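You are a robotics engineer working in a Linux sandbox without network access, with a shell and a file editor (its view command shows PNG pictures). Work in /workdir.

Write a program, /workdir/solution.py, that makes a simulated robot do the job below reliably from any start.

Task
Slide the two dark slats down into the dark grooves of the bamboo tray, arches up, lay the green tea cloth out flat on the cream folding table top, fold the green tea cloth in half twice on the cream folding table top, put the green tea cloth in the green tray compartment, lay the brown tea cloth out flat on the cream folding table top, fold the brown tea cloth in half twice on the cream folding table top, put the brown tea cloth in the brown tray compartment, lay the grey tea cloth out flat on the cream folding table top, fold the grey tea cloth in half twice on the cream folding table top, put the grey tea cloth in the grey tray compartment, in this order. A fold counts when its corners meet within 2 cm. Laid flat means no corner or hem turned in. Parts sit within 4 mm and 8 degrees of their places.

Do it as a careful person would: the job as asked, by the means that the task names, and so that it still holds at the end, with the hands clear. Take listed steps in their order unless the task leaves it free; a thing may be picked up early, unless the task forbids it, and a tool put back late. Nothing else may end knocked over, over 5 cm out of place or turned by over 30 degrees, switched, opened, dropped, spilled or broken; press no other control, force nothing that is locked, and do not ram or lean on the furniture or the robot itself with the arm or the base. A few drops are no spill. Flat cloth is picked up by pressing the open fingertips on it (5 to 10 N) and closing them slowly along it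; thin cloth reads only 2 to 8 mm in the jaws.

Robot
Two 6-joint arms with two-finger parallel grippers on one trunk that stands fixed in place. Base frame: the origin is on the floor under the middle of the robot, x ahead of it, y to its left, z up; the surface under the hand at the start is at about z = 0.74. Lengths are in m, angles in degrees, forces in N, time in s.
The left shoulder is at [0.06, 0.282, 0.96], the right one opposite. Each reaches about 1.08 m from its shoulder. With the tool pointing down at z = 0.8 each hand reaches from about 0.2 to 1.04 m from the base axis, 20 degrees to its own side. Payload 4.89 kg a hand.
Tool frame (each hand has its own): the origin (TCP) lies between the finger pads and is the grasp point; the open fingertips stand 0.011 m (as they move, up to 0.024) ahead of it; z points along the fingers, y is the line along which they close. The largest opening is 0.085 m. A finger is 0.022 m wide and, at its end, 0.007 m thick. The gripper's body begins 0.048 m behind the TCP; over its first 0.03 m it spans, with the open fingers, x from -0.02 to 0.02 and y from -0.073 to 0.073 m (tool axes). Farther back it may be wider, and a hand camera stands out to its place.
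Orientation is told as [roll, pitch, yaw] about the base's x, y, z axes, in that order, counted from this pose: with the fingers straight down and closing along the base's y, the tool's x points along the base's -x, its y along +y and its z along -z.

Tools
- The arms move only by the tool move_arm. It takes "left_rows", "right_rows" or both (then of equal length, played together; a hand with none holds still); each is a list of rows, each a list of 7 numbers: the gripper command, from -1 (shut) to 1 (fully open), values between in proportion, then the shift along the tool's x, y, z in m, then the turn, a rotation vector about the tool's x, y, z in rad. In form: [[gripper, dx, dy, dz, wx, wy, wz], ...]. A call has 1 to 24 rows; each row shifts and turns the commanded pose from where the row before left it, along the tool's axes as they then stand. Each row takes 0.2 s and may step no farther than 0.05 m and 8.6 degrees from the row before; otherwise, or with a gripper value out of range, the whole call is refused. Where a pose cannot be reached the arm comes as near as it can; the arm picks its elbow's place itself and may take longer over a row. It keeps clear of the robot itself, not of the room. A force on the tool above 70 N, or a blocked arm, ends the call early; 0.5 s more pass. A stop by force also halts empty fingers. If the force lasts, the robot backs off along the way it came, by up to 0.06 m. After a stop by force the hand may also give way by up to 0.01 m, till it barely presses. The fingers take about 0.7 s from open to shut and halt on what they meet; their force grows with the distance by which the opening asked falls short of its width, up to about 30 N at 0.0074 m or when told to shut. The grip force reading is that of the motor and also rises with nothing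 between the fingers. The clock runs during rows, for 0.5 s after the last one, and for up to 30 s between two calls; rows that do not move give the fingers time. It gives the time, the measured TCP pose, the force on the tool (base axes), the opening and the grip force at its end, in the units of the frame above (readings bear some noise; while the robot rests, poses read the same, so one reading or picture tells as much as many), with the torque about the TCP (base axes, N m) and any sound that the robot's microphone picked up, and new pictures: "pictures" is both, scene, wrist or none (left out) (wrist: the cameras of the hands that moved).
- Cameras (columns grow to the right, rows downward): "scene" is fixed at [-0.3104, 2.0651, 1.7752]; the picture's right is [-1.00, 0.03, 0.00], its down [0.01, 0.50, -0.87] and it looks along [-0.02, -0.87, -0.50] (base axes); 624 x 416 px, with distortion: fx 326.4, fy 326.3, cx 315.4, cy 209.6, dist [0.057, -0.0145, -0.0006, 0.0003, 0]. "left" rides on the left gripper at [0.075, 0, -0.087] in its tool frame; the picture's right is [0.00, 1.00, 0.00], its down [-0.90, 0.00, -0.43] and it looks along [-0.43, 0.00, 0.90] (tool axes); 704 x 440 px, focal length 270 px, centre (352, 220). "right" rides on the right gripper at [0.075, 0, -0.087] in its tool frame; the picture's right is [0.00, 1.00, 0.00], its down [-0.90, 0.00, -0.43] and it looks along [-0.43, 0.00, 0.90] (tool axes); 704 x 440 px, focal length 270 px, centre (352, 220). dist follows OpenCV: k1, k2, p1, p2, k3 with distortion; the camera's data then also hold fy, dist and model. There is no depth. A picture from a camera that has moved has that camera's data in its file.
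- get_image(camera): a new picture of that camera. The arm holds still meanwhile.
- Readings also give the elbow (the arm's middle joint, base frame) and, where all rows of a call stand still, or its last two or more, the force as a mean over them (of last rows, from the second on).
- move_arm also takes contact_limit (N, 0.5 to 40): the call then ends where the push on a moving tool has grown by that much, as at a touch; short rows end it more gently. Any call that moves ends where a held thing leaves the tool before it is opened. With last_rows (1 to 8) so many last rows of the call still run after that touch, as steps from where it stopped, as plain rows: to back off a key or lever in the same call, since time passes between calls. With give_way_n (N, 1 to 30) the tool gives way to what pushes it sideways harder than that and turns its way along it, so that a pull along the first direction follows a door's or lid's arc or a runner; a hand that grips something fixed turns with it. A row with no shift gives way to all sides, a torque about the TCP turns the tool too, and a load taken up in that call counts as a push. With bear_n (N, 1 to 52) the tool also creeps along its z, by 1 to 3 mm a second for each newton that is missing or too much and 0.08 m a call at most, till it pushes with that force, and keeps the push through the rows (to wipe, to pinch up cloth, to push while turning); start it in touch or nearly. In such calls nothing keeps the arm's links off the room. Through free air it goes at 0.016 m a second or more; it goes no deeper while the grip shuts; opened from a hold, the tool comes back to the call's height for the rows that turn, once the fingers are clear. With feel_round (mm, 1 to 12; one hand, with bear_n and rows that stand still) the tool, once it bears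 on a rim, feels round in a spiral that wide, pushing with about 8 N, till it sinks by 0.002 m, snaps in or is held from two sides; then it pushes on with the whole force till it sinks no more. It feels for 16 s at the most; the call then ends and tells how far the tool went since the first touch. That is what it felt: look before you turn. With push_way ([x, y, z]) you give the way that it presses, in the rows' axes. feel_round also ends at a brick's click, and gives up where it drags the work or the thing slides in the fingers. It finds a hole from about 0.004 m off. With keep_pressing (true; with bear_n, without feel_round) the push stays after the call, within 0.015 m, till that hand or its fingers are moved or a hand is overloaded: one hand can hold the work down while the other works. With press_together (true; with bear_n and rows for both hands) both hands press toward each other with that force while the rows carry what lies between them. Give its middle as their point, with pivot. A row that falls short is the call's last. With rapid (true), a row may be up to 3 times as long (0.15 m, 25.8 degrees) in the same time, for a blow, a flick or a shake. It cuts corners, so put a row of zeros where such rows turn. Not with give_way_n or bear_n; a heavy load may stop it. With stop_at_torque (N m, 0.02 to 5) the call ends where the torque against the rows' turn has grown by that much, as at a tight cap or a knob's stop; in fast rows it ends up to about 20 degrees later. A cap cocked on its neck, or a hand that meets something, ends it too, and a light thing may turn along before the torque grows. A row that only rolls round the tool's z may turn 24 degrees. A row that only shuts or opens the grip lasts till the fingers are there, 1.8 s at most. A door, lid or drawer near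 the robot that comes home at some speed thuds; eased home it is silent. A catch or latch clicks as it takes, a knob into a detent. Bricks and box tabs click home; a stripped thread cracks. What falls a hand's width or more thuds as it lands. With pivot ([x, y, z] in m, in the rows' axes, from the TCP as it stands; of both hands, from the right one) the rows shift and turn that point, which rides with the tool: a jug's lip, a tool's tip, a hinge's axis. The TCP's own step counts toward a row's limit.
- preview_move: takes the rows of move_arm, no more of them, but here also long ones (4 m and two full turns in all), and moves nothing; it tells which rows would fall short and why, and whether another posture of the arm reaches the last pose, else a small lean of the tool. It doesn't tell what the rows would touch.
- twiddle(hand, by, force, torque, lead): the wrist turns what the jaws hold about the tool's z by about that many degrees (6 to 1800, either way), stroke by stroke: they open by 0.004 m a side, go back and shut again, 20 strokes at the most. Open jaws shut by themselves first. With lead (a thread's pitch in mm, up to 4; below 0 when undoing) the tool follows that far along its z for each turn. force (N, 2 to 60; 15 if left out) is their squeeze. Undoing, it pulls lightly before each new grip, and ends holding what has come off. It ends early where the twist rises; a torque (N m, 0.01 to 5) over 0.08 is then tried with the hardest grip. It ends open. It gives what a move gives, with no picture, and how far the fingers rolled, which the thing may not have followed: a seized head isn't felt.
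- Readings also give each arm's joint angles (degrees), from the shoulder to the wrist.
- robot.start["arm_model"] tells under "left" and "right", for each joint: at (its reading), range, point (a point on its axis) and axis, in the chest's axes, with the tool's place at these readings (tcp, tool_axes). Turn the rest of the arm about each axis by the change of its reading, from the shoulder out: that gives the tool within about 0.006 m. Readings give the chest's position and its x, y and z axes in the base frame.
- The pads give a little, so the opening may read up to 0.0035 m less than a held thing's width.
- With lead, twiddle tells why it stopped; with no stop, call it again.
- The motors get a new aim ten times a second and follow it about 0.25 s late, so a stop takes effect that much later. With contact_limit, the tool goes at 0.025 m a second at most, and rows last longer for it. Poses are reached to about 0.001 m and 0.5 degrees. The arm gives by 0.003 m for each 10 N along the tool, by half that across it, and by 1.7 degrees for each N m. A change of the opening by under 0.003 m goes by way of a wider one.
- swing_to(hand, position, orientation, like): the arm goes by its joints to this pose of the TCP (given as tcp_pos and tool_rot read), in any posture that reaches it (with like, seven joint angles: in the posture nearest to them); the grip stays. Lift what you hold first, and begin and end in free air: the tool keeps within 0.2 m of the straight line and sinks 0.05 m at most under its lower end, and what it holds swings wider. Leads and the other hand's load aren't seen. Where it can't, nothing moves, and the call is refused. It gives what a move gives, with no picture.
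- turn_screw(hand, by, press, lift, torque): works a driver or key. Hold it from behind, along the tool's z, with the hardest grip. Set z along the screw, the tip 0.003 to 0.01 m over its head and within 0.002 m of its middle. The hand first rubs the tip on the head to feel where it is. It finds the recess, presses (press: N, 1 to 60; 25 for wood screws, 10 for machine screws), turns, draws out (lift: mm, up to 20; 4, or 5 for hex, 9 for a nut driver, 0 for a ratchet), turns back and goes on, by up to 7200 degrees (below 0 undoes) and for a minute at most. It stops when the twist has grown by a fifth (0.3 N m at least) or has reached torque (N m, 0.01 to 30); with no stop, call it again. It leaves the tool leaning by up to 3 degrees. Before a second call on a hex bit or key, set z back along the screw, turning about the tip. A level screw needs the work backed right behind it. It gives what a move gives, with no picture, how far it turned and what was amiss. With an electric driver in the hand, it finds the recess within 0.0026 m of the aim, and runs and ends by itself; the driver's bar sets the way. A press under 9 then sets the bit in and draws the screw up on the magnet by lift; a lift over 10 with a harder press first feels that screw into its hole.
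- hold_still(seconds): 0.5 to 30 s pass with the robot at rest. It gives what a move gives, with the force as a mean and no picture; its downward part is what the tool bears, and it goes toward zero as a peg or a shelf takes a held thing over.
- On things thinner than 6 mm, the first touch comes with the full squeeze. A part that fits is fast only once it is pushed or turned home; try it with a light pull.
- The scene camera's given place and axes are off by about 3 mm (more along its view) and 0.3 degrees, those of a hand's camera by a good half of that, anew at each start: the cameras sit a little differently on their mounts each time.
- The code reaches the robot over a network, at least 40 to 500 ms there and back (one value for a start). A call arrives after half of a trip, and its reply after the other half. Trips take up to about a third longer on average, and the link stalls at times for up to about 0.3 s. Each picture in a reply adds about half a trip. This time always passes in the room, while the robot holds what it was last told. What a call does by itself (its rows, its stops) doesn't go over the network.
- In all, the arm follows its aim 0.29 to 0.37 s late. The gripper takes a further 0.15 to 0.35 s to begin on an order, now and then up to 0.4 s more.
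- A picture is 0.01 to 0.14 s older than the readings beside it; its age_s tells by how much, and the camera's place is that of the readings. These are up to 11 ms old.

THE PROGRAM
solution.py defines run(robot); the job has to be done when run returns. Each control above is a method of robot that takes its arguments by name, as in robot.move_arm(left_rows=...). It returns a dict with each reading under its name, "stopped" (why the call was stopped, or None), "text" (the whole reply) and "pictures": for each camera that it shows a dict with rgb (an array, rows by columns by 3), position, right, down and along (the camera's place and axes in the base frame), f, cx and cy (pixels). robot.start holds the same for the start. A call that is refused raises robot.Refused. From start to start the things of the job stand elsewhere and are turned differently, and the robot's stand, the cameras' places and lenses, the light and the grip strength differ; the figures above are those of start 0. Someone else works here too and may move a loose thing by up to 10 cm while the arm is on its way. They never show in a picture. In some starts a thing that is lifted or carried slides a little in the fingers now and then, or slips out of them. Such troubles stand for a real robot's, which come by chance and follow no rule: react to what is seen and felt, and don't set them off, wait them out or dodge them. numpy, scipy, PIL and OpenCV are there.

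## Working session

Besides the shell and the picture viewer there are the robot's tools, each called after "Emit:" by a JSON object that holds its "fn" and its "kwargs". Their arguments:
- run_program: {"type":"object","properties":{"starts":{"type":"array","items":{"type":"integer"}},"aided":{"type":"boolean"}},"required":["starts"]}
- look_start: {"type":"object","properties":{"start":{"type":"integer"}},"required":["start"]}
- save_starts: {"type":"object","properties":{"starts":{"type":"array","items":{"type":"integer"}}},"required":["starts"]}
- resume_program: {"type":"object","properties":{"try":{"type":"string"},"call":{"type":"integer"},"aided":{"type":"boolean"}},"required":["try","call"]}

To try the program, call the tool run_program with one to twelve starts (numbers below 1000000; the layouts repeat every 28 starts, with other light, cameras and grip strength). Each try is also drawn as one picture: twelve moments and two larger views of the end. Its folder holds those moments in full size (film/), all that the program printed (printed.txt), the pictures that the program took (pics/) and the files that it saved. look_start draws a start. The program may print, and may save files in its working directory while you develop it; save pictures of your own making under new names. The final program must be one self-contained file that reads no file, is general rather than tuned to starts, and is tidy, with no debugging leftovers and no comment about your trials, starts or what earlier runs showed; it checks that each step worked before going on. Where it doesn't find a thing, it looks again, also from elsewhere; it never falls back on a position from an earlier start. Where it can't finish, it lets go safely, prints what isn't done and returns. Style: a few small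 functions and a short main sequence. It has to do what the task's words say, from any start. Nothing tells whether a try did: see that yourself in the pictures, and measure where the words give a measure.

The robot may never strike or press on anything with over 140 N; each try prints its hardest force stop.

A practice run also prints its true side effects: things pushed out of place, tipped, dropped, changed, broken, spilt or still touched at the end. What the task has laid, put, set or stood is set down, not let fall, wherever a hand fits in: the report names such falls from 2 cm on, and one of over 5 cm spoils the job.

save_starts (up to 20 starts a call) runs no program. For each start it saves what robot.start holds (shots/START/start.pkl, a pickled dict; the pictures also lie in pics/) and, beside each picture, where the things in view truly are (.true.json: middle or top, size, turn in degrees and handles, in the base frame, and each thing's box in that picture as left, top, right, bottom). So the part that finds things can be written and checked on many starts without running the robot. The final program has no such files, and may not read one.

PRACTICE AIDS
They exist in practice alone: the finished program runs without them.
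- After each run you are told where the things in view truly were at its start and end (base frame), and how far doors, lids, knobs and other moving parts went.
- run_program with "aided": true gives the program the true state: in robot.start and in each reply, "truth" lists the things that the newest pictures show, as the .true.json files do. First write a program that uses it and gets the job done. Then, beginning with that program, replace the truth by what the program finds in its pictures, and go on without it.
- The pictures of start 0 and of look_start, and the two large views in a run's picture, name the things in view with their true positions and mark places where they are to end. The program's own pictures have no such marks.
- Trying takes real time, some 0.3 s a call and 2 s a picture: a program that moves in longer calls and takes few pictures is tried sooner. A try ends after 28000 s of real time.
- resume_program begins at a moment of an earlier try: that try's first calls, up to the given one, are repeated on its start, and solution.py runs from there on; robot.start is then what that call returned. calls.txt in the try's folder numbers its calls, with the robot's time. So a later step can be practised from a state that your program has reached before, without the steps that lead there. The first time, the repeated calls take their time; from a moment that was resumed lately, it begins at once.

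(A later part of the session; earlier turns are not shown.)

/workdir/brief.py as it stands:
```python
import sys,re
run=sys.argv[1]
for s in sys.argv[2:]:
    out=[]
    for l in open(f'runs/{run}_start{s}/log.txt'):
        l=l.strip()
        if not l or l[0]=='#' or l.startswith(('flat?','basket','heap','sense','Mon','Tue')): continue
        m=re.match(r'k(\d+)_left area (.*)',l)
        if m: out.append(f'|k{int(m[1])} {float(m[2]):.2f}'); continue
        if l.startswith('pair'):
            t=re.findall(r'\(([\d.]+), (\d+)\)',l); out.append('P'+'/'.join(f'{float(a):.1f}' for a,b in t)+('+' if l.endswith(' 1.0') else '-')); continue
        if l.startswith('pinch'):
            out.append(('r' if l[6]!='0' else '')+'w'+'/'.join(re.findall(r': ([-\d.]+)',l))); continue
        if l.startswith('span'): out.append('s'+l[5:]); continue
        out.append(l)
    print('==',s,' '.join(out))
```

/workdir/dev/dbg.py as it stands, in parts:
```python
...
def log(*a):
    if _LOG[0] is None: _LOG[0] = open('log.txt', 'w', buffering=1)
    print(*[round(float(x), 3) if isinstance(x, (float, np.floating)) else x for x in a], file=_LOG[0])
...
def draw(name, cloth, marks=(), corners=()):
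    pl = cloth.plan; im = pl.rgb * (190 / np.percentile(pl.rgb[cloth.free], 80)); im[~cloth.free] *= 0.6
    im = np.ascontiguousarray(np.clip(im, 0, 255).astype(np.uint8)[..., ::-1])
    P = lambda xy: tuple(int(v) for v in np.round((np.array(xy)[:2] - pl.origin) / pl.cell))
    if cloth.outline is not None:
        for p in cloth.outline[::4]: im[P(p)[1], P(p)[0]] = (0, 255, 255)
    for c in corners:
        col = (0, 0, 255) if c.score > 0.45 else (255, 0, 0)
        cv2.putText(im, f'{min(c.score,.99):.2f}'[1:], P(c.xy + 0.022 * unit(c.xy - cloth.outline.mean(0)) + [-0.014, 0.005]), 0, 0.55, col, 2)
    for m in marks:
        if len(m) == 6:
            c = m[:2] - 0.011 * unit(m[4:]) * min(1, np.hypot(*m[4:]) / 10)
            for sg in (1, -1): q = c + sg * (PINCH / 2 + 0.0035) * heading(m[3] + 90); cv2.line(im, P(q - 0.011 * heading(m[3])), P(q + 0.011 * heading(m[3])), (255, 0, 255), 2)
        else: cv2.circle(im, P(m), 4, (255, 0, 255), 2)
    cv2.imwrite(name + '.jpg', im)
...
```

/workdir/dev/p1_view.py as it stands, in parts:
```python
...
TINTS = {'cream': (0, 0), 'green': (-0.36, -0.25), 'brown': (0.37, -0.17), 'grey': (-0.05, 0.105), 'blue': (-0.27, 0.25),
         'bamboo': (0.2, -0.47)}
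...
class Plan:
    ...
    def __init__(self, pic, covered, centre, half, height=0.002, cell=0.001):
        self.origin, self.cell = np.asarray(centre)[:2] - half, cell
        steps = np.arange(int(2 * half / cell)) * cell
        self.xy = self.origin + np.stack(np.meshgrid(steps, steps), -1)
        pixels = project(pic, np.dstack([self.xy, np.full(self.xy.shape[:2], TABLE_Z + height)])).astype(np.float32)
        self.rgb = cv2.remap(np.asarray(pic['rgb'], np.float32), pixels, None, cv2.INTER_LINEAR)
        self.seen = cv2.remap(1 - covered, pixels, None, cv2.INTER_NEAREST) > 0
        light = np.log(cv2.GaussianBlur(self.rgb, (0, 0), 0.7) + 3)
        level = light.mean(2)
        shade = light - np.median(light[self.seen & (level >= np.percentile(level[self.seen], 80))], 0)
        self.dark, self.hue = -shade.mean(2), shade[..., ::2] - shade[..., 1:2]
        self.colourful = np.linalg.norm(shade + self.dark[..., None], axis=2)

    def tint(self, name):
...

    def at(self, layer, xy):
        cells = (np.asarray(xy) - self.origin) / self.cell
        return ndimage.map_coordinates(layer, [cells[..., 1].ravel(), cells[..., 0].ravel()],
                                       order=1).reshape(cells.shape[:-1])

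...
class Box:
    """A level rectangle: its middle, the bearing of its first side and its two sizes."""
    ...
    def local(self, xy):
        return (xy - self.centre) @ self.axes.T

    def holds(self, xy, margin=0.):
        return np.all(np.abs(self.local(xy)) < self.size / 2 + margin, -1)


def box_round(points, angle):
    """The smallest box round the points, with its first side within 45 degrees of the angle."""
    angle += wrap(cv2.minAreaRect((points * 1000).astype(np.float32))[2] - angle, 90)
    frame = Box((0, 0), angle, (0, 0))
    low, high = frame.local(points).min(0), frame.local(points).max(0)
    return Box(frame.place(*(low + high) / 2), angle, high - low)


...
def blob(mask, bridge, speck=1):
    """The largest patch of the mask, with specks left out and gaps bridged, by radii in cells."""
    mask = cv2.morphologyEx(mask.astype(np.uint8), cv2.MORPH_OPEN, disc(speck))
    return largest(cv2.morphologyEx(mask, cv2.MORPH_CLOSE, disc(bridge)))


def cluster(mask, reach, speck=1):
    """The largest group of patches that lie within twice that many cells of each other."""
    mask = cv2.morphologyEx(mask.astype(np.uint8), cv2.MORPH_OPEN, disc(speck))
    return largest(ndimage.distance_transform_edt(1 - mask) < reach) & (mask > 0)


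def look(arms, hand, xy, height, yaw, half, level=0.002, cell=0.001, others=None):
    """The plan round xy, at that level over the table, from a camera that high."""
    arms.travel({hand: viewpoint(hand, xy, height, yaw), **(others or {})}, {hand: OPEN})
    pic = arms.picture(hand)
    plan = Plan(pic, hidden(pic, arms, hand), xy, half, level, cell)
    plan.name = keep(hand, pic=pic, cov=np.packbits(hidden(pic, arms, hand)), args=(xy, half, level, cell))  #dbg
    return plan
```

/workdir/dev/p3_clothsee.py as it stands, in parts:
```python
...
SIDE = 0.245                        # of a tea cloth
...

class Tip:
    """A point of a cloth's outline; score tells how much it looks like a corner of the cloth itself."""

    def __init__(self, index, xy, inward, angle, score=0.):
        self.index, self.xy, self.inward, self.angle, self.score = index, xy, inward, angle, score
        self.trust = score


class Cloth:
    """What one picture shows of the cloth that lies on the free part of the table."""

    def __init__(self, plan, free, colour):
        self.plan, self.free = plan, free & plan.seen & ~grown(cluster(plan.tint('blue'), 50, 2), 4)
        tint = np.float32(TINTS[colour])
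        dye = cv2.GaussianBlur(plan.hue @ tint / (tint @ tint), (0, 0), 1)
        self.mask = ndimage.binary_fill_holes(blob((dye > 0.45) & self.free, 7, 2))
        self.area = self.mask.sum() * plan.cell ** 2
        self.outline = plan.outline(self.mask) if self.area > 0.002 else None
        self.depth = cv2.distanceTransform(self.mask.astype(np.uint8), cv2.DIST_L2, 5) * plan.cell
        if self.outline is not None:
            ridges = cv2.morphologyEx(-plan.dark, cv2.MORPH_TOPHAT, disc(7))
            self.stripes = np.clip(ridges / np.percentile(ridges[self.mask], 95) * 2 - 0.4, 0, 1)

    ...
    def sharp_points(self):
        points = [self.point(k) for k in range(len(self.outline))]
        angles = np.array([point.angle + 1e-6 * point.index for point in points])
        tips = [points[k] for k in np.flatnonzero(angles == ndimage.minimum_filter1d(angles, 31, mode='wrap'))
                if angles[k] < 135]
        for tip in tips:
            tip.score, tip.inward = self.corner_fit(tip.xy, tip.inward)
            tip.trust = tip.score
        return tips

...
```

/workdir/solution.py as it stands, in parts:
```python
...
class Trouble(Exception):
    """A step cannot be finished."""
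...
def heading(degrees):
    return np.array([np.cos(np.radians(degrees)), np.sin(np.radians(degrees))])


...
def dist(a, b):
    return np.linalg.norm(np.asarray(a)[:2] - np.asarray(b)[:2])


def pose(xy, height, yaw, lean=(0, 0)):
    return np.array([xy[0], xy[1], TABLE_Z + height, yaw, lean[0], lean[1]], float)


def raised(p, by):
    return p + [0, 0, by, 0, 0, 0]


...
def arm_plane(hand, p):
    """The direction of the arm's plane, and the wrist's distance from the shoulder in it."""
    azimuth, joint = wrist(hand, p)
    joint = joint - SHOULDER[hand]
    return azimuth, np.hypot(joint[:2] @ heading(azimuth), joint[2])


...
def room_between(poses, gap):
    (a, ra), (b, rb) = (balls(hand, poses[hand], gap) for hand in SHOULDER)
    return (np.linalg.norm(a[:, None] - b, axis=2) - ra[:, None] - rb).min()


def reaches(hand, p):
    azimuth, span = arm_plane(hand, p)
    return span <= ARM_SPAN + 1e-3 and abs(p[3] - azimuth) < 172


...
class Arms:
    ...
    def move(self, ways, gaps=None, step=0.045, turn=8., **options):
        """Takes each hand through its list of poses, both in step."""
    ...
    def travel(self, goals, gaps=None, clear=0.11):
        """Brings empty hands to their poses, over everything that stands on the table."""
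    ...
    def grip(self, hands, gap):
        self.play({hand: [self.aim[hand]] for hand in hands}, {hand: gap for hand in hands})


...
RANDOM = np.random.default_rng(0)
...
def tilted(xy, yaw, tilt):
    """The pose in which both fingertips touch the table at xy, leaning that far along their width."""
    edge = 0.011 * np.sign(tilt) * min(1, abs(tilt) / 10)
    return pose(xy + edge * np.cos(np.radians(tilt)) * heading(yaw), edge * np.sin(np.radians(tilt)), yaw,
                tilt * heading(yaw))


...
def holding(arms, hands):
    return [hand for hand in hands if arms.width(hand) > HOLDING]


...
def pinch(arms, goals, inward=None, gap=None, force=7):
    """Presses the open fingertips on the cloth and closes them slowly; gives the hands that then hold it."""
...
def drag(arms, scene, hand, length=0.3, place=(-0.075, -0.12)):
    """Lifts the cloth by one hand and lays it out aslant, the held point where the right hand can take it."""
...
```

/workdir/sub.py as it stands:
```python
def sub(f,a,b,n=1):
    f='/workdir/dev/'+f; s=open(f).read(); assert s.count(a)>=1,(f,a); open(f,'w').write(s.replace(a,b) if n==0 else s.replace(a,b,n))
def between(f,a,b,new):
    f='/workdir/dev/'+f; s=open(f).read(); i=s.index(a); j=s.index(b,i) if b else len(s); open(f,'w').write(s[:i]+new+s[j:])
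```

View /workdir/v/a.jpg

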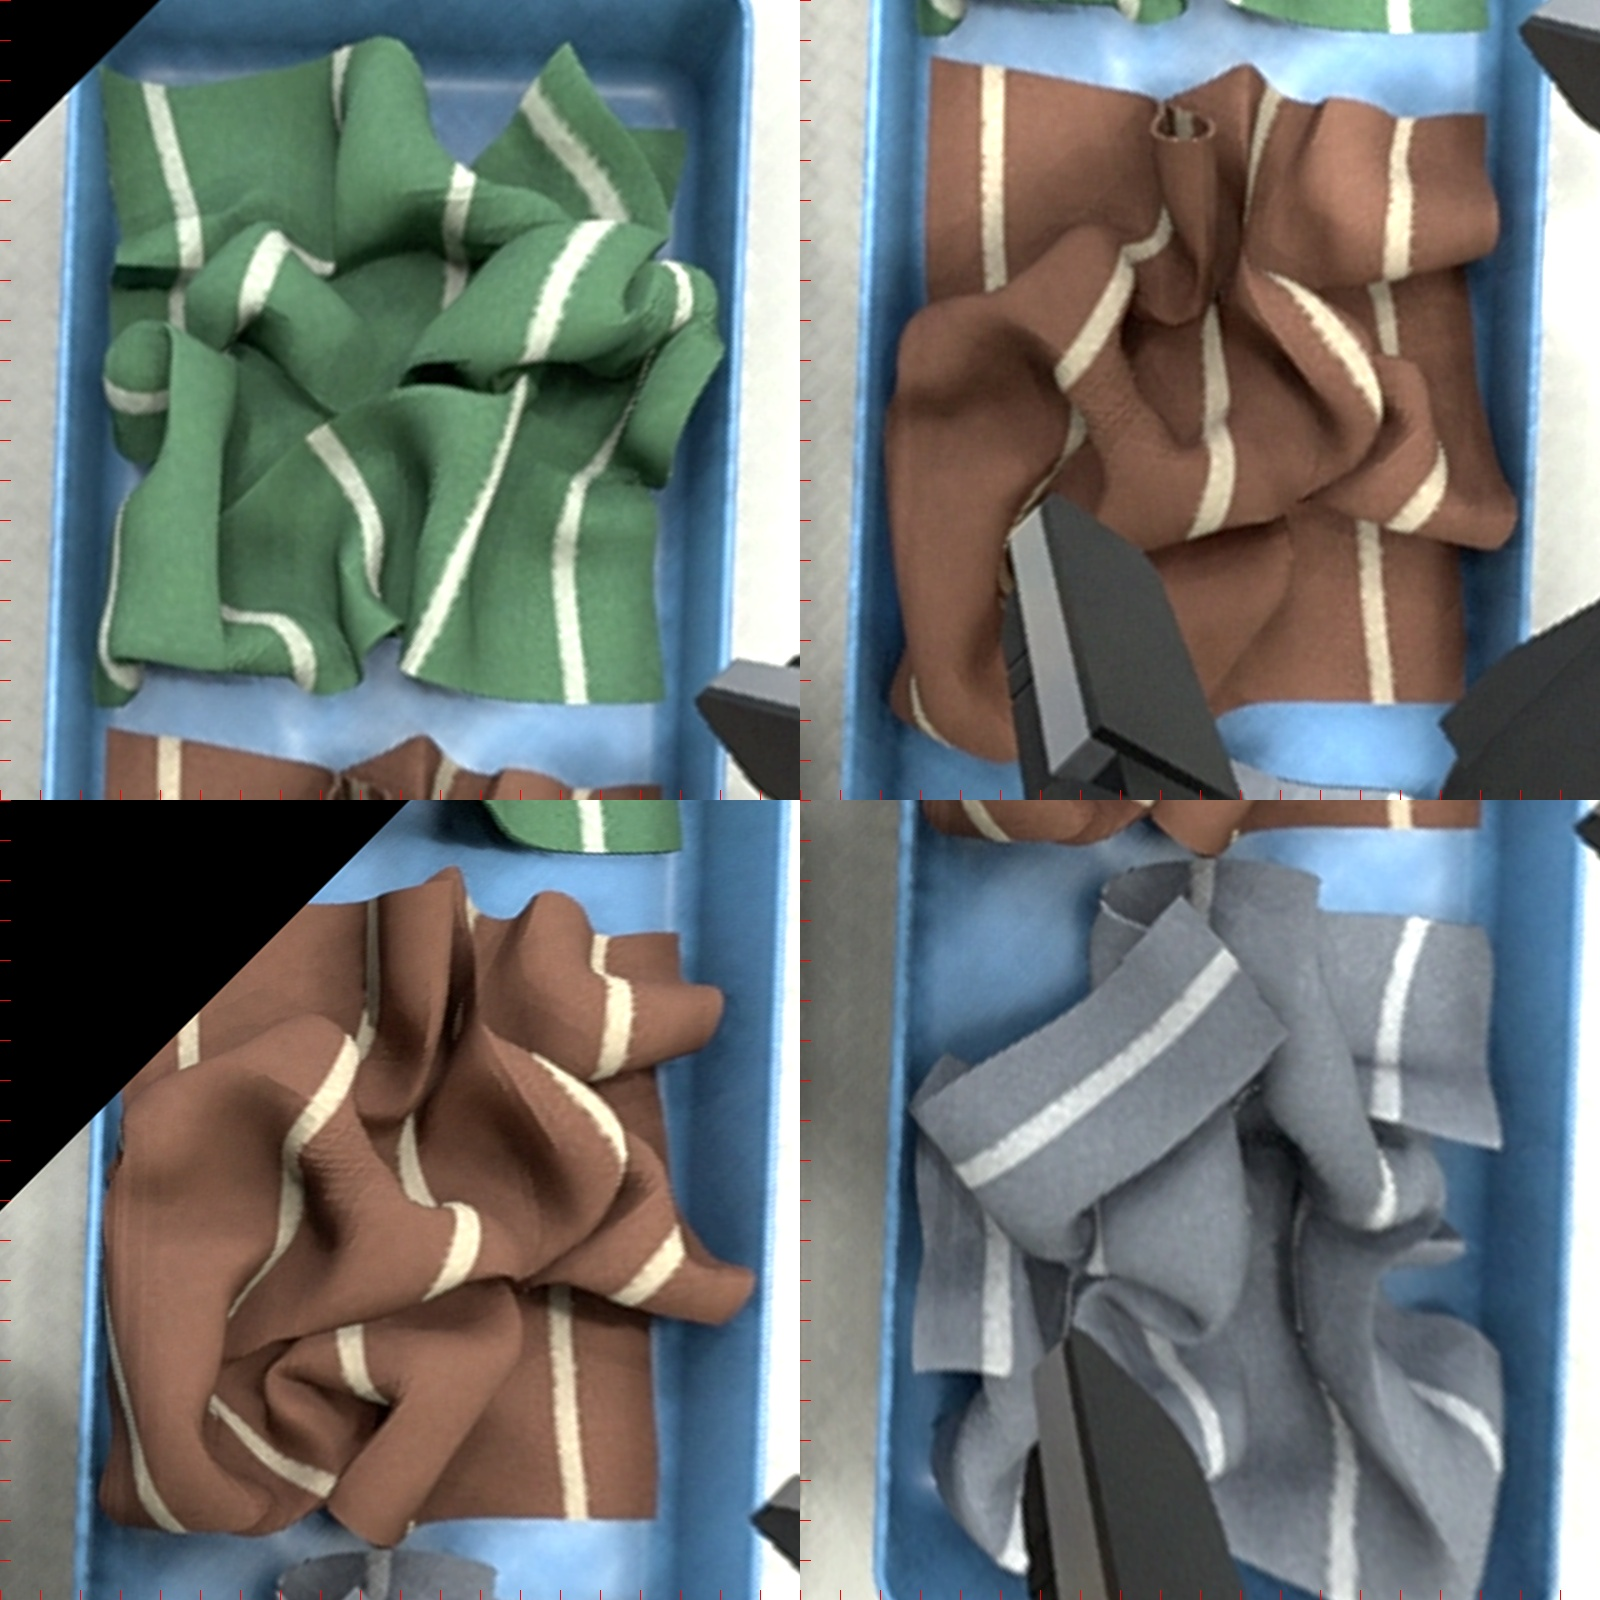

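```bash
cd /workdir
grep -n "STYLE\|style" dev/old_p4.py dev/e8.py | head -20; sed -n 1,14p runs/013_start11/log.txt | cut -c1-200; python3 brief.py 010 0 3 5 7 | cut -c1-900
```

```text
dev/old_p4.py:80:    if STYLE == 0:  #dbg
dev/old_p4.py:85:              dict.fromkeys(hands, gaps), **({'bear_n': 2.5} if STYLE == 1 else {}))
dev/e8.py:19:    global STYLE
dev/e8.py:20:    STYLE = 2
(27, 0) Mon Dec 21 22:10:37 2026
  #1 t2 n5 1.8/2s R 0.600 -0.201 h0.199 y45 l0 w85.5
  #2 t5 n10 2.8/3s L 0.682 0.057 h0.337 y-135 l10 w85.3
basket [0.721 0.102] 34.557 [0.156 0.522]
  #4 t8 n7 2.9/3s L 0.770 0.164 h0.113 y-55 l0 e[-1  3  3] w22.5
  #5 t9 n5 1.8/3s L 0.771 0.163 h0.015 y-56 l0 w22.5
  #6 t11 n1 1.5/4s L 0.771 0.163 h0.015 y-56 l0 w2.8
  #7 t13 n9 2.6/4s L 0.691 0.100 h0.016 y-45 l0 w2.8
  #8 t15 n1 1.4/6s L 0.691 0.100 h0.017 y-45 l0 w21.8
  #9 t16 n3 1.5/2s L 0.692 0.099 h0.107 y-45 l0 e[ 0 -2 -3] w21.8
  #10 t19 n8 2.4/2s L 0.614 -0.005 h0.337 y-135 l10 w85.3
basket [0.653 0.031] 44.657 [0.156 0.519]
  #12 t22 n10 3.4/4s R 0.679 0.065 h0.297 y45 l10 e[-1  5 -1] w85.5 L 0.735 0.514 h0.248 y-135 l0 w85.3
heap 0.019 [0.534 0.151]
== 0 0 0.007 Mon Dec 21 21:02:02 2026 |k4 0.38 P0.0/1.0- w4.6/2.1 style 1 sense -1.0 [-5, -4] s0.229 |k5 0.53 single left 1.0 w2.6 |k6 0.42 P0.1/1.0- w4.9/2.3 style 0 sense -1.0 [-2, 17] s0.253 |k7 0.51 P1.0/0.5+ w3.1/3.4 style 1 sense 1.0 [0, 0] s0.174 |k8 0.55 P1.0/0.5+ w1.9/0.0 rw2.9 style 2 sense 1.0 [-90, -90] s0.171 |k9 0.99 pull |k10 0.99 P1.0/1.0- w2.7/0.1 rw2.0 style 0 sense -1.0 [42, -54] s0.192 |k11 0.98 pull |k12 1.00 FLAT 257.4 w1.7/2.2 |k13 0.51 rect? [0.126 0.263] 44.484 0.884 |k14 0.51 P1.0/1.0- w3.0/3.6 style 1 sense -1.0 [28, -1] s0.216 |k15 0.47 P0.8/1.0- w3.6/6.4 style 2 sense -1.0 [-79, -89] s0.16 |k16 0.97 END Cap()
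== 3 1 0.007 Mon Dec 21 21:01:55 2026 |k4 0.33 single left 1.0 w2.0 |k5 0.40 P0.5/0.3- w3.7/2.9 style 0 sense -1.0 [27, -46] s0.172 |k6 0.49 P0.6/0.0+ w3.0/1.8 style 1 sense 1.0 [-1, -1] s0.182 |k7 0.51 P0.6/0.0+ w2.0/4.2 style 2 sense 1.0 [-89, -89] s0.176 |k8 0.65 P1.0/0.7- w2.5/2.8 style 0 sense -1.0 [71, -53] s0.175 |k9 0.94 pull |k10 0.96 P1.0/0.0- w1.8/2.5 style 1 sense -1.0 [1, 1] s0.201 |k11 0.96 pull |k12 0.97 P1.0/0.4- w2.5/3.9 style 2 sense -1.0 [88, 88] s0.17 |k13 0.40 P0.0/0.4- w4.4/2.1 style 0 sense -1.0 [1, -64] s0.166 |k14 0.67 P0.0/1.0+ w2.3/2.1 style 1 sense 1.0 [1, 1] s0.219 |k15 0.77 END Cap()
== 5 2 0.007 Mon Dec 21 21:00:27 2026 |k4 0.35 single left 1.0 w1.9 |k5 0.41 P0.3/0.2- w2.4/3.4 style 1 sense -1.0 [-7, -7] s0.235 |k6 0.63 P1.0/0.0+ w1.9/2.1 style 2 sense 1.0 [66, -54] s0.162 |k7 0.91 pull |k8 0.95 P1.0/1.0- w2.0/2.1 style 0 sense -1.0 [19, -39] s0.194 |k9 0.90 pull |k10 0.96 P0.9/1.0+ w2.1/0.1 rw2.1 style 1 sense 1.0 [8, -62] s0.206 |k11 0.94 pull |k12 0.96 P1.0/1.0+ w0.0/2.5 rw1.8 style 2 sense 1.0 [-69, 81] s0.174 |k13 0.89 |k14 0.89 P1.0/1.0+ w2.1/3.2 style 0 sense 1.0 [-39, 41] s0.169 |k15 0.92 pull |k16 0.94 P1.0/0.9+ w2.5/2.6 style 1 sense 1.0 [-2, -2] s0.217 |k17 0.89 pull |k18 0.97 END Cap()
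== 7 0 0.007 Mon Dec 21 20:59:19 2026 |k4 0.30 single left 0.735 w2.0 |k5 0.30 single left 1.0 w3.0 |k6 0.39 P0.0/1.0- w2.3/1.6 style 0 sense -1.0 [44, -39] s0.313 |k7 0.50 |k8 0.51 P1.0/0.2+ w2.3/2.4 style 1 sense 1.0 [8, -2] s0.182 |k9 0.65 P0.1/0.3+ w2.0/2.4 style 2 sense 1.0 [58, 88] s0.14 |k10 0.86 single left 0.779 w0.0 rw1.9 |k11 0.39 P0.2/0.3- w2.4/4.5 style 1 sense -1.0 [-2, -2] s0.194 |k12 0.52 single left 1.0 w2.2 |k13 0.24 P0.1/0.3- w3.0/6.6 style 0 sense -1.0 [4, 40] s0.155 |k14 0.30 END Cap()
```

```bash
cd /workdir; cat fake.py faketest.py build.sh sub.py
```

```text
"""kinematic stand-in for the robot: checks row limits and code paths offline"""
import pickle,json,sys,os,numpy as np
from scipy.spatial.transform import Rotation as Rot
R0=np.diag([-1.,1,-1])
class Fake:
    class Refused(Exception): pass
    def __init__(s,st,pic=None):
        s.start=pickle.load(open(f'/workdir/shots/{st}/start.pkl','rb')); s.r=dict(s.start); s.pic=pic
        T={}
        for c in ['scene','left','right']:
            for x in json.load(open(f'/workdir/shots/{st}/pics/000_{c}.true.json'))['things']: T[(x['name'],tuple(x.get('centre',x.get('top'))))]=x
        s.start['truth']=list(T.values())
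    def move_arm(s,**k):
        r=dict(s.r)
        for h in('left','right'):
            rows=k.get(h+'_rows')
            if not rows: continue
            assert len(rows)<=24
            p=np.array(r[h+'_tcp_pos']); R=Rot.from_euler('xyz',r[h+'_tool_rot'],degrees=True).as_matrix()@R0
            f=3 if k.get('rapid') else 1
            for w in rows:
                assert np.linalg.norm(w[1:4])<=0.05*f and np.degrees(np.linalg.norm(w[4:]))<=8.6*f and abs(w[0])<=1,w
                p=p+R@w[1:4]; R=R@Rot.from_rotvec(w[4:]).as_matrix()
            r[h+'_tcp_pos']=list(p); r[h+'_tool_rot']=list(Rot.from_matrix(R@R0).as_euler('xyz',degrees=True)); r[h+'_width']=max(0.002,(w[0]+1)*0.0425)
            n=len(rows)
        r['time_s']+=0.2*n+0.9; r['stopped']=None; s.r=r; return r
    def get_image(s,camera):
        import cv2
        p=np.array(s.r[camera+'_tcp_pos']); R=Rot.from_euler('xyz',s.r[camera+'_tool_rot'],degrees=True).as_matrix()@R0
        pic=dict(position=p+R@[0.075,0,-0.087],right=R@[0,1,0],down=R@[-0.903,0,-0.43],along=R@[-0.43,0,0.903],f=270.5,cx=352,cy=220)
        pic['rgb']=s.pic(pic); return {'pictures':{camera:pic}}
import sys; sys.path.insert(0,'/workdir')
import fake, solution as S, numpy as np, cv2, os, re
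st=int(re.search(r'start(\d+)',os.getcwd()).group(1))
R=fake.Fake(st); T=R.start['truth']; sc0=S.Scene(R.start)
a=S.bearing(sc0.heaps['green']-sc0.heaps['grey'])-90
W={'basket':S.Box(sc0.heaps['brown'],a,S.BASKET),'cloth':None,'sc':None,'n':0}
h=.1225
SH={'kite':[(-.1,-.12),(-.07,.06),(.09,.1),(.08,-.02)],'tri':[(-h,-h),(-h,h),(h,-h)],'near':[(-h,-h),(-h,h),(.07,h),(h,.07),(h,-h)],'flat':[(-h,-h),(-h,h),(h,h),(h,-h)],
    'half':[(-h,-h),(-h,h),(0,h),(0,-h)],'quarter':[(-h,-.05),(-h,.0725),(0,.0725),(0,-.05)]}
def pic(p):
    im=np.full((440,704,3),160,np.uint8)
    q=lambda B,pts,z:[S.project(p,np.array([[*B.place(*x),z] for x in pts])).astype(np.int32)]
    B=W['basket']; cv2.fillPoly(im,q(B,[(-.0775,-.26),(-.0775,.26),(.0775,.26),(.0775,-.26)],.775),(62,85,112))
    for v,c in((.17,(42,62,48)),(0,(72,49,41)),(-.17,(74,78,87))): cv2.fillPoly(im,q(B,[(-.06,v-.06),(-.06,v+.06),(.06,v+.06),(.06,v-.06)],.76),c)
    if W['cloth']:
        B=W['sc'].spot; m=cv2.fillPoly(np.zeros((440,704),np.uint8),q(B,SH[W['cloth']],.742),1); c=np.zeros_like(im); c[:]={'green':(42,62,48),'brown':(72,49,41),'grey':(74,78,87)}[W['sc'].colour]
        for v in np.linspace(-.104,.104,5): cv2.fillPoly(c,q(B,[(-.125,v-.002),(-.125,v+.002),(.125,v+.002),(.125,v-.002)],.742),(150,150,150))
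        im[m>0]=c[m>0]
    return im
R.pic=pic
def after(name,f):
    g=getattr(S,name)
    def w(*a,**k):
        r=g(*a,**k); W['sc']=a[1]; f(*a); return r
    setattr(S,name,w)
g0=S.slide_basket
def sb(A,sc,goal): W['basket']=goal; g0(A,sc,goal)
S.slide_basket=sb
after('fetch',lambda *a:W.update(cloth='kite'))
after('lift_by_one',lambda *a:W.update(cloth='tri'))
after('lift_by_two',lambda *a:W.update(cloth={'kite':'tri','tri':'near','near':'flat','flat':'flat'}[W['cloth']]))
after('fold_first',lambda *a:W.update(cloth='half')); after('fold_second',lambda *a:W.update(cloth='quarter'))
S.run(R)
#!/bin/bash
# build.sh tail.py : debug build
cat dev/p[0-9]*.py dev/dbg.py "$@" > solution.py && python3 -m py_compile solution.py
def sub(f,a,b,n=1):
    f='/workdir/dev/'+f; s=open(f).read(); assert s.count(a)>=1,(f,a); open(f,'w').write(s.replace(a,b) if n==0 else s.replace(a,b,n))
def between(f,a,b,new):
    f='/workdir/dev/'+f; s=open(f).read(); i=s.index(a); j=s.index(b,i) if b else len(s); open(f,'w').write(s[:i]+new+s[j:])
```

```bash
cd /workdir; mkdir -p old; cp -r dev old/dev013; python3 - <<'E'
from sub import *
sub('p1_view.py',"""        level = light.mean(2)
        shade = light - np.median(light[self.seen & (level >= np.percentile(level[self.seen], 80))], 0)
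        self.dark, self.hue = -shade.mean(2), shade[..., ::2] - shade[..., 1:2]
        self.colourful = np.linalg.norm(shade + self.dark[..., None], axis=2)
""","""        level = light.min(2)
        shade = light - np.median(light[self.seen & (level >= np.percentile(level[self.seen], 88))], 0)
        self.dark, self.hue = -shade.mean(2), shade[..., ::2] - shade[..., 1:2]
""")
sub('p1_view.py',"""    def at(self, layer, xy):""","""    def dyed(self, name):
        \"\"\"The cells that have more of that colour than of the table's.\"\"\"
        tint = np.float32(TINTS[name])
        return self.seen & (cv2.GaussianBlur(self.hue @ tint / (tint @ tint), (0, 0), 1) > 0.45)

    def at(self, layer, xy):""")
between('p3_clothsee.py','class Tip:','        self.area =','''class Tip:
    """A point of a cloth's outline; score tells how much it looks like a corner of the cloth itself."""

    def __init__(self, index, xy, inward, angle):
        self.index, self.xy, self.inward, self.angle = index, xy, inward, angle
        self.score, self.held = 0., False


class Cloth:
    """What one picture shows of a cloth, given the cells that have its colour."""

    def __init__(self, plan, cells):
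        self.plan, self.mask = plan, ndimage.binary_fill_holes(blob(cells, 7, 2))
''')
sub('p3_clothsee.py',"            tip.trust = tip.score\n","")
sub('dbg.py',"im = pl.rgb * (190 / np.percentile(pl.rgb[cloth.free], 80)); im[~cloth.free] *= 0.6","im = pl.rgb * (205 / np.percentile(pl.rgb[pl.seen], 88)); im[~pl.seen] *= 0.6")
E
cat > dev/p2_scene.py <<'E'


# ---------------------------------------------------------------- the basket

BASKET = (0.155, 0.52)
RIM = 0.035                         # its height


def plan_work(scene):
    """Picks the place to fold at, where both hands reach, and the basket's two places: on it and aside."""
    table, tray = scene.table, scene.tray
    wall, front = table.local(tray.centre)[0] + tray.size[0] / 2, table.size[1] / 2
    scene.spot = Box(table.place(wall + 0.06 + SIDE / 2, front - 0.07 - SIDE / 2), table.angle, (SIDE, SIDE))
    scene.near, scene.aside = (Box(table.place(wall + gap + BASKET[0] / 2, front - 0.02 - BASKET[1] / 2), table.angle, BASKET)
                               for gap in (0.055, 0.44))
    scene.shelf = Box(table.place(wall - 0.1, 0), table.angle, (0.2, table.size[1]))
    scene.park = {'left': pose(scene.spot.place(0.2, 0.17), 0.22, table.angle - 180),
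                  'right': pose(scene.spot.place(-0.3, -0.08), 0.13, table.angle)}


def find_basket(arms, scene, xy):
    """Looks at the basket from above, and again from over its middle if it lies elsewhere."""
    for _ in range(4):
        plan = look(arms, 'left', xy, 0.46, scene.table.angle - 180, 0.36, RIM, 0.0015)
        blue = cluster(plan.tint('blue') & scene.table.holds(plan.xy, 0.03), 40)
        if blue.any():
            basket = box_round(plan.xy[blue], scene.table.angle)
            log(plan.name, 'basket', scene.table.local(basket.centre), basket.angle, basket.size)  #dbg
            if np.allclose(basket.size, BASKET, atol=0.02) and dist(basket.centre, xy) < 0.06:
                scene.basket = basket
                return plan
            xy = basket.centre
    raise Trouble('the basket is not to be seen')


def slide_basket(arms, scene, goal, side, along=0.13):
    """Takes the basket by its left (1) or right (-1) wall and slides it over the table to that box."""
    for _ in range(4):
        plan = find_basket(arms, scene, scene.basket.centre)
        if dist(scene.basket.centre, goal.centre) < 0.025 and abs(scene.basket.angle - goal.angle) < 5:
            return plan
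        grips = [pose(box.place(side * (BASKET[0] / 2 - 0.002), along), RIM - 0.016, box.angle - 90)
                 for box in (scene.basket, goal)]
        arms.travel({'left': grips[0]}, {'left': 0.02})
        if arms.move({'left': [raised(grips[0], 0.03), grips[0]]}, step=0.03):
            arms.grip(['left'], 0)
            if holding(arms, ['left']):
                arms.move({'left': grips[1:]}, step=0.025, turn=2)
                scene.basket = goal
            arms.grip(['left'], 0.02)
    raise Trouble('the basket cannot be slid')


def corner_pose(scene, tip):
    """The right hand's pose for pinching up that corner inside the basket, or None."""
    basket = scene.basket
    inward = np.sign(basket.axes @ heading(tip.inward))
    place = basket.local(tip.xy) + inward * (0.014, 0.024)
    if abs(place[1]) < BASKET[1] / 2 - 0.045:
        xy = basket.place(np.clip(place[0], -0.052, 0.052), place[1])
        return next((p for p in (raised(tilted(xy, basket.angle, tilt), 0.004) for tilt in range(0, 20, 3))
                     if reaches('right', p)), None)


def take_from_basket(arms, scene, plan):
    """Pinches up the cloth by its plainest corner; gives the bearing from that corner into the cloth."""
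    cells = blob(plan.tint(scene.colour) & scene.basket.holds(plan.xy, -0.004), 6, 2)
    if cells.sum() * plan.cell ** 2 < 0.002:
        return None
    plan = look(arms, 'right', plan.xy[cells].mean(0), 0.3, scene.basket.angle, 0.2, 0.005, others={'left': scene.park['left']})
    cloth = Cloth(plan, plan.tint(scene.colour) & scene.basket.holds(plan.xy, -0.004))
    if cloth.outline is None:
        return None
    tips = cloth.sharp_points()
    for tip in sorted(tips, key=lambda tip: 0.05 * RANDOM.normal() - tip.score):
        goal = corner_pose(scene, tip)
        if goal is not None:
            draw(plan.name, cloth, [goal], tips); log(plan.name, 'fetch', scene.colour, tip.score)  #dbg
            return tip.inward if pinch(arms, {'right': goal}, gap=0.03) else None


def fetch(arms, scene):
    """Lifts the cloth out of the basket, slides the basket aside and draws the cloth out on the table."""
    for _ in range(4):
        inward = take_from_basket(arms, scene, slide_basket(arms, scene, scene.near, -1, ALONG[0]))
        if inward is not None:
            ends = hang(arms, scene, 'right', inward)
            slide_basket(arms, scene, scene.aside, -1, ALONG[1])
            return drag(arms, scene, 'right', ends)
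    raise Trouble(f'the {scene.colour} cloth does not come out of the basket')
E
python3 - <<'E'
import numpy as np,sys
sys.path.insert(0,'/workdir')
import solution as S
# room for fold 2 along V
for U,V in ((0.57,-0.33),(0.62,-0.45),(0.57,-0.45)):
  c=np.array([(U-V),(U+V)])/2**.5
  for r,l in ((0,20),(3,20),(0,15),(5,10),(3,24),(10,10),(0,10)):
    g={'right':S.tilted(c-0.045*S.heading(135),135,r),'left':S.tilted(c+0.045*S.heading(135),-45,l)}
    print(U,V,r,l,round(S.room_between(g,0.035),3),[S.reaches(h,p) for h,p in g.items()],[round(S.arm_plane(h,S.raised(p,.13))[1],3) for h,p in g.items()])
E
```

```text
0.57 -0.33 0 20 0.024 [np.True_, np.True_] [np.float64(0.736), np.float64(0.422)]
0.57 -0.33 3 20 0.028 [np.True_, np.True_] [np.float64(0.736), np.float64(0.422)]
0.57 -0.33 0 15 0.013 [np.True_, np.True_] [np.float64(0.736), np.float64(0.445)]
0.57 -0.33 5 10 0.008 [np.True_, np.True_] [np.float64(0.737), np.float64(0.467)]
0.57 -0.33 3 24 0.037 [np.True_, np.True_] [np.float64(0.736), np.float64(0.405)]
0.57 -0.33 10 10 0.013 [np.True_, np.True_] [np.float64(0.739), np.float64(0.467)]
0.57 -0.33 0 10 0.002 [np.True_, np.True_] [np.float64(0.736), np.float64(0.467)]
0.62 -0.45 0 20 0.024 [np.True_, np.True_] [np.float64(0.798), np.float64(0.55)]
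0.62 -0.45 3 20 0.028 [np.True_, np.True_] [np.float64(0.8), np.float64(0.55)]
0.62 -0.45 0 15 0.013 [np.True_, np.True_] [np.float64(0.798), np.float64(0.572)]
0.62 -0.45 5 10 0.008 [np.True_, np.True_] [np.float64(0.802), np.float64(0.594)]
0.62 -0.45 3 24 0.037 [np.True_, np.True_] [np.float64(0.8), np.float64(0.533)]
0.62 -0.45 10 10 0.013 [np.True_, np.True_] [np.float64(0.806), np.float64(0.594)]
0.62 -0.45 0 10 0.002 [np.True_, np.True_] [np.float64(0.798), np.float64(0.594)]
0.57 -0.45 0 20 0.024 [np.True_, np.True_] [np.float64(0.749), np.float64(0.53)]
0.57 -0.45 3 20 0.028 [np.True_, np.True_] [np.float64(0.752), np.float64(0.53)]
0.57 -0.45 0 15 0.013 [np.True_, np.True_] [np.float64(0.749), np.float64(0.553)]
0.57 -0.45 5 10 0.008 [np.True_, np.True_] [np.float64(0.753), np.float64(0.575)]
0.57 -0.45 3 24 0.037 [np.True_, np.True_] [np.float64(0.752), np.float64(0.513)]
0.57 -0.45 10 10 0.013 [np.True_, np.True_] [np.float64(0.758), np.float64(0.575)]
0.57 -0.45 0 10 0.002 [np.True_, np.True_] [np.float64(0.749), np.float64(0.575)]
```

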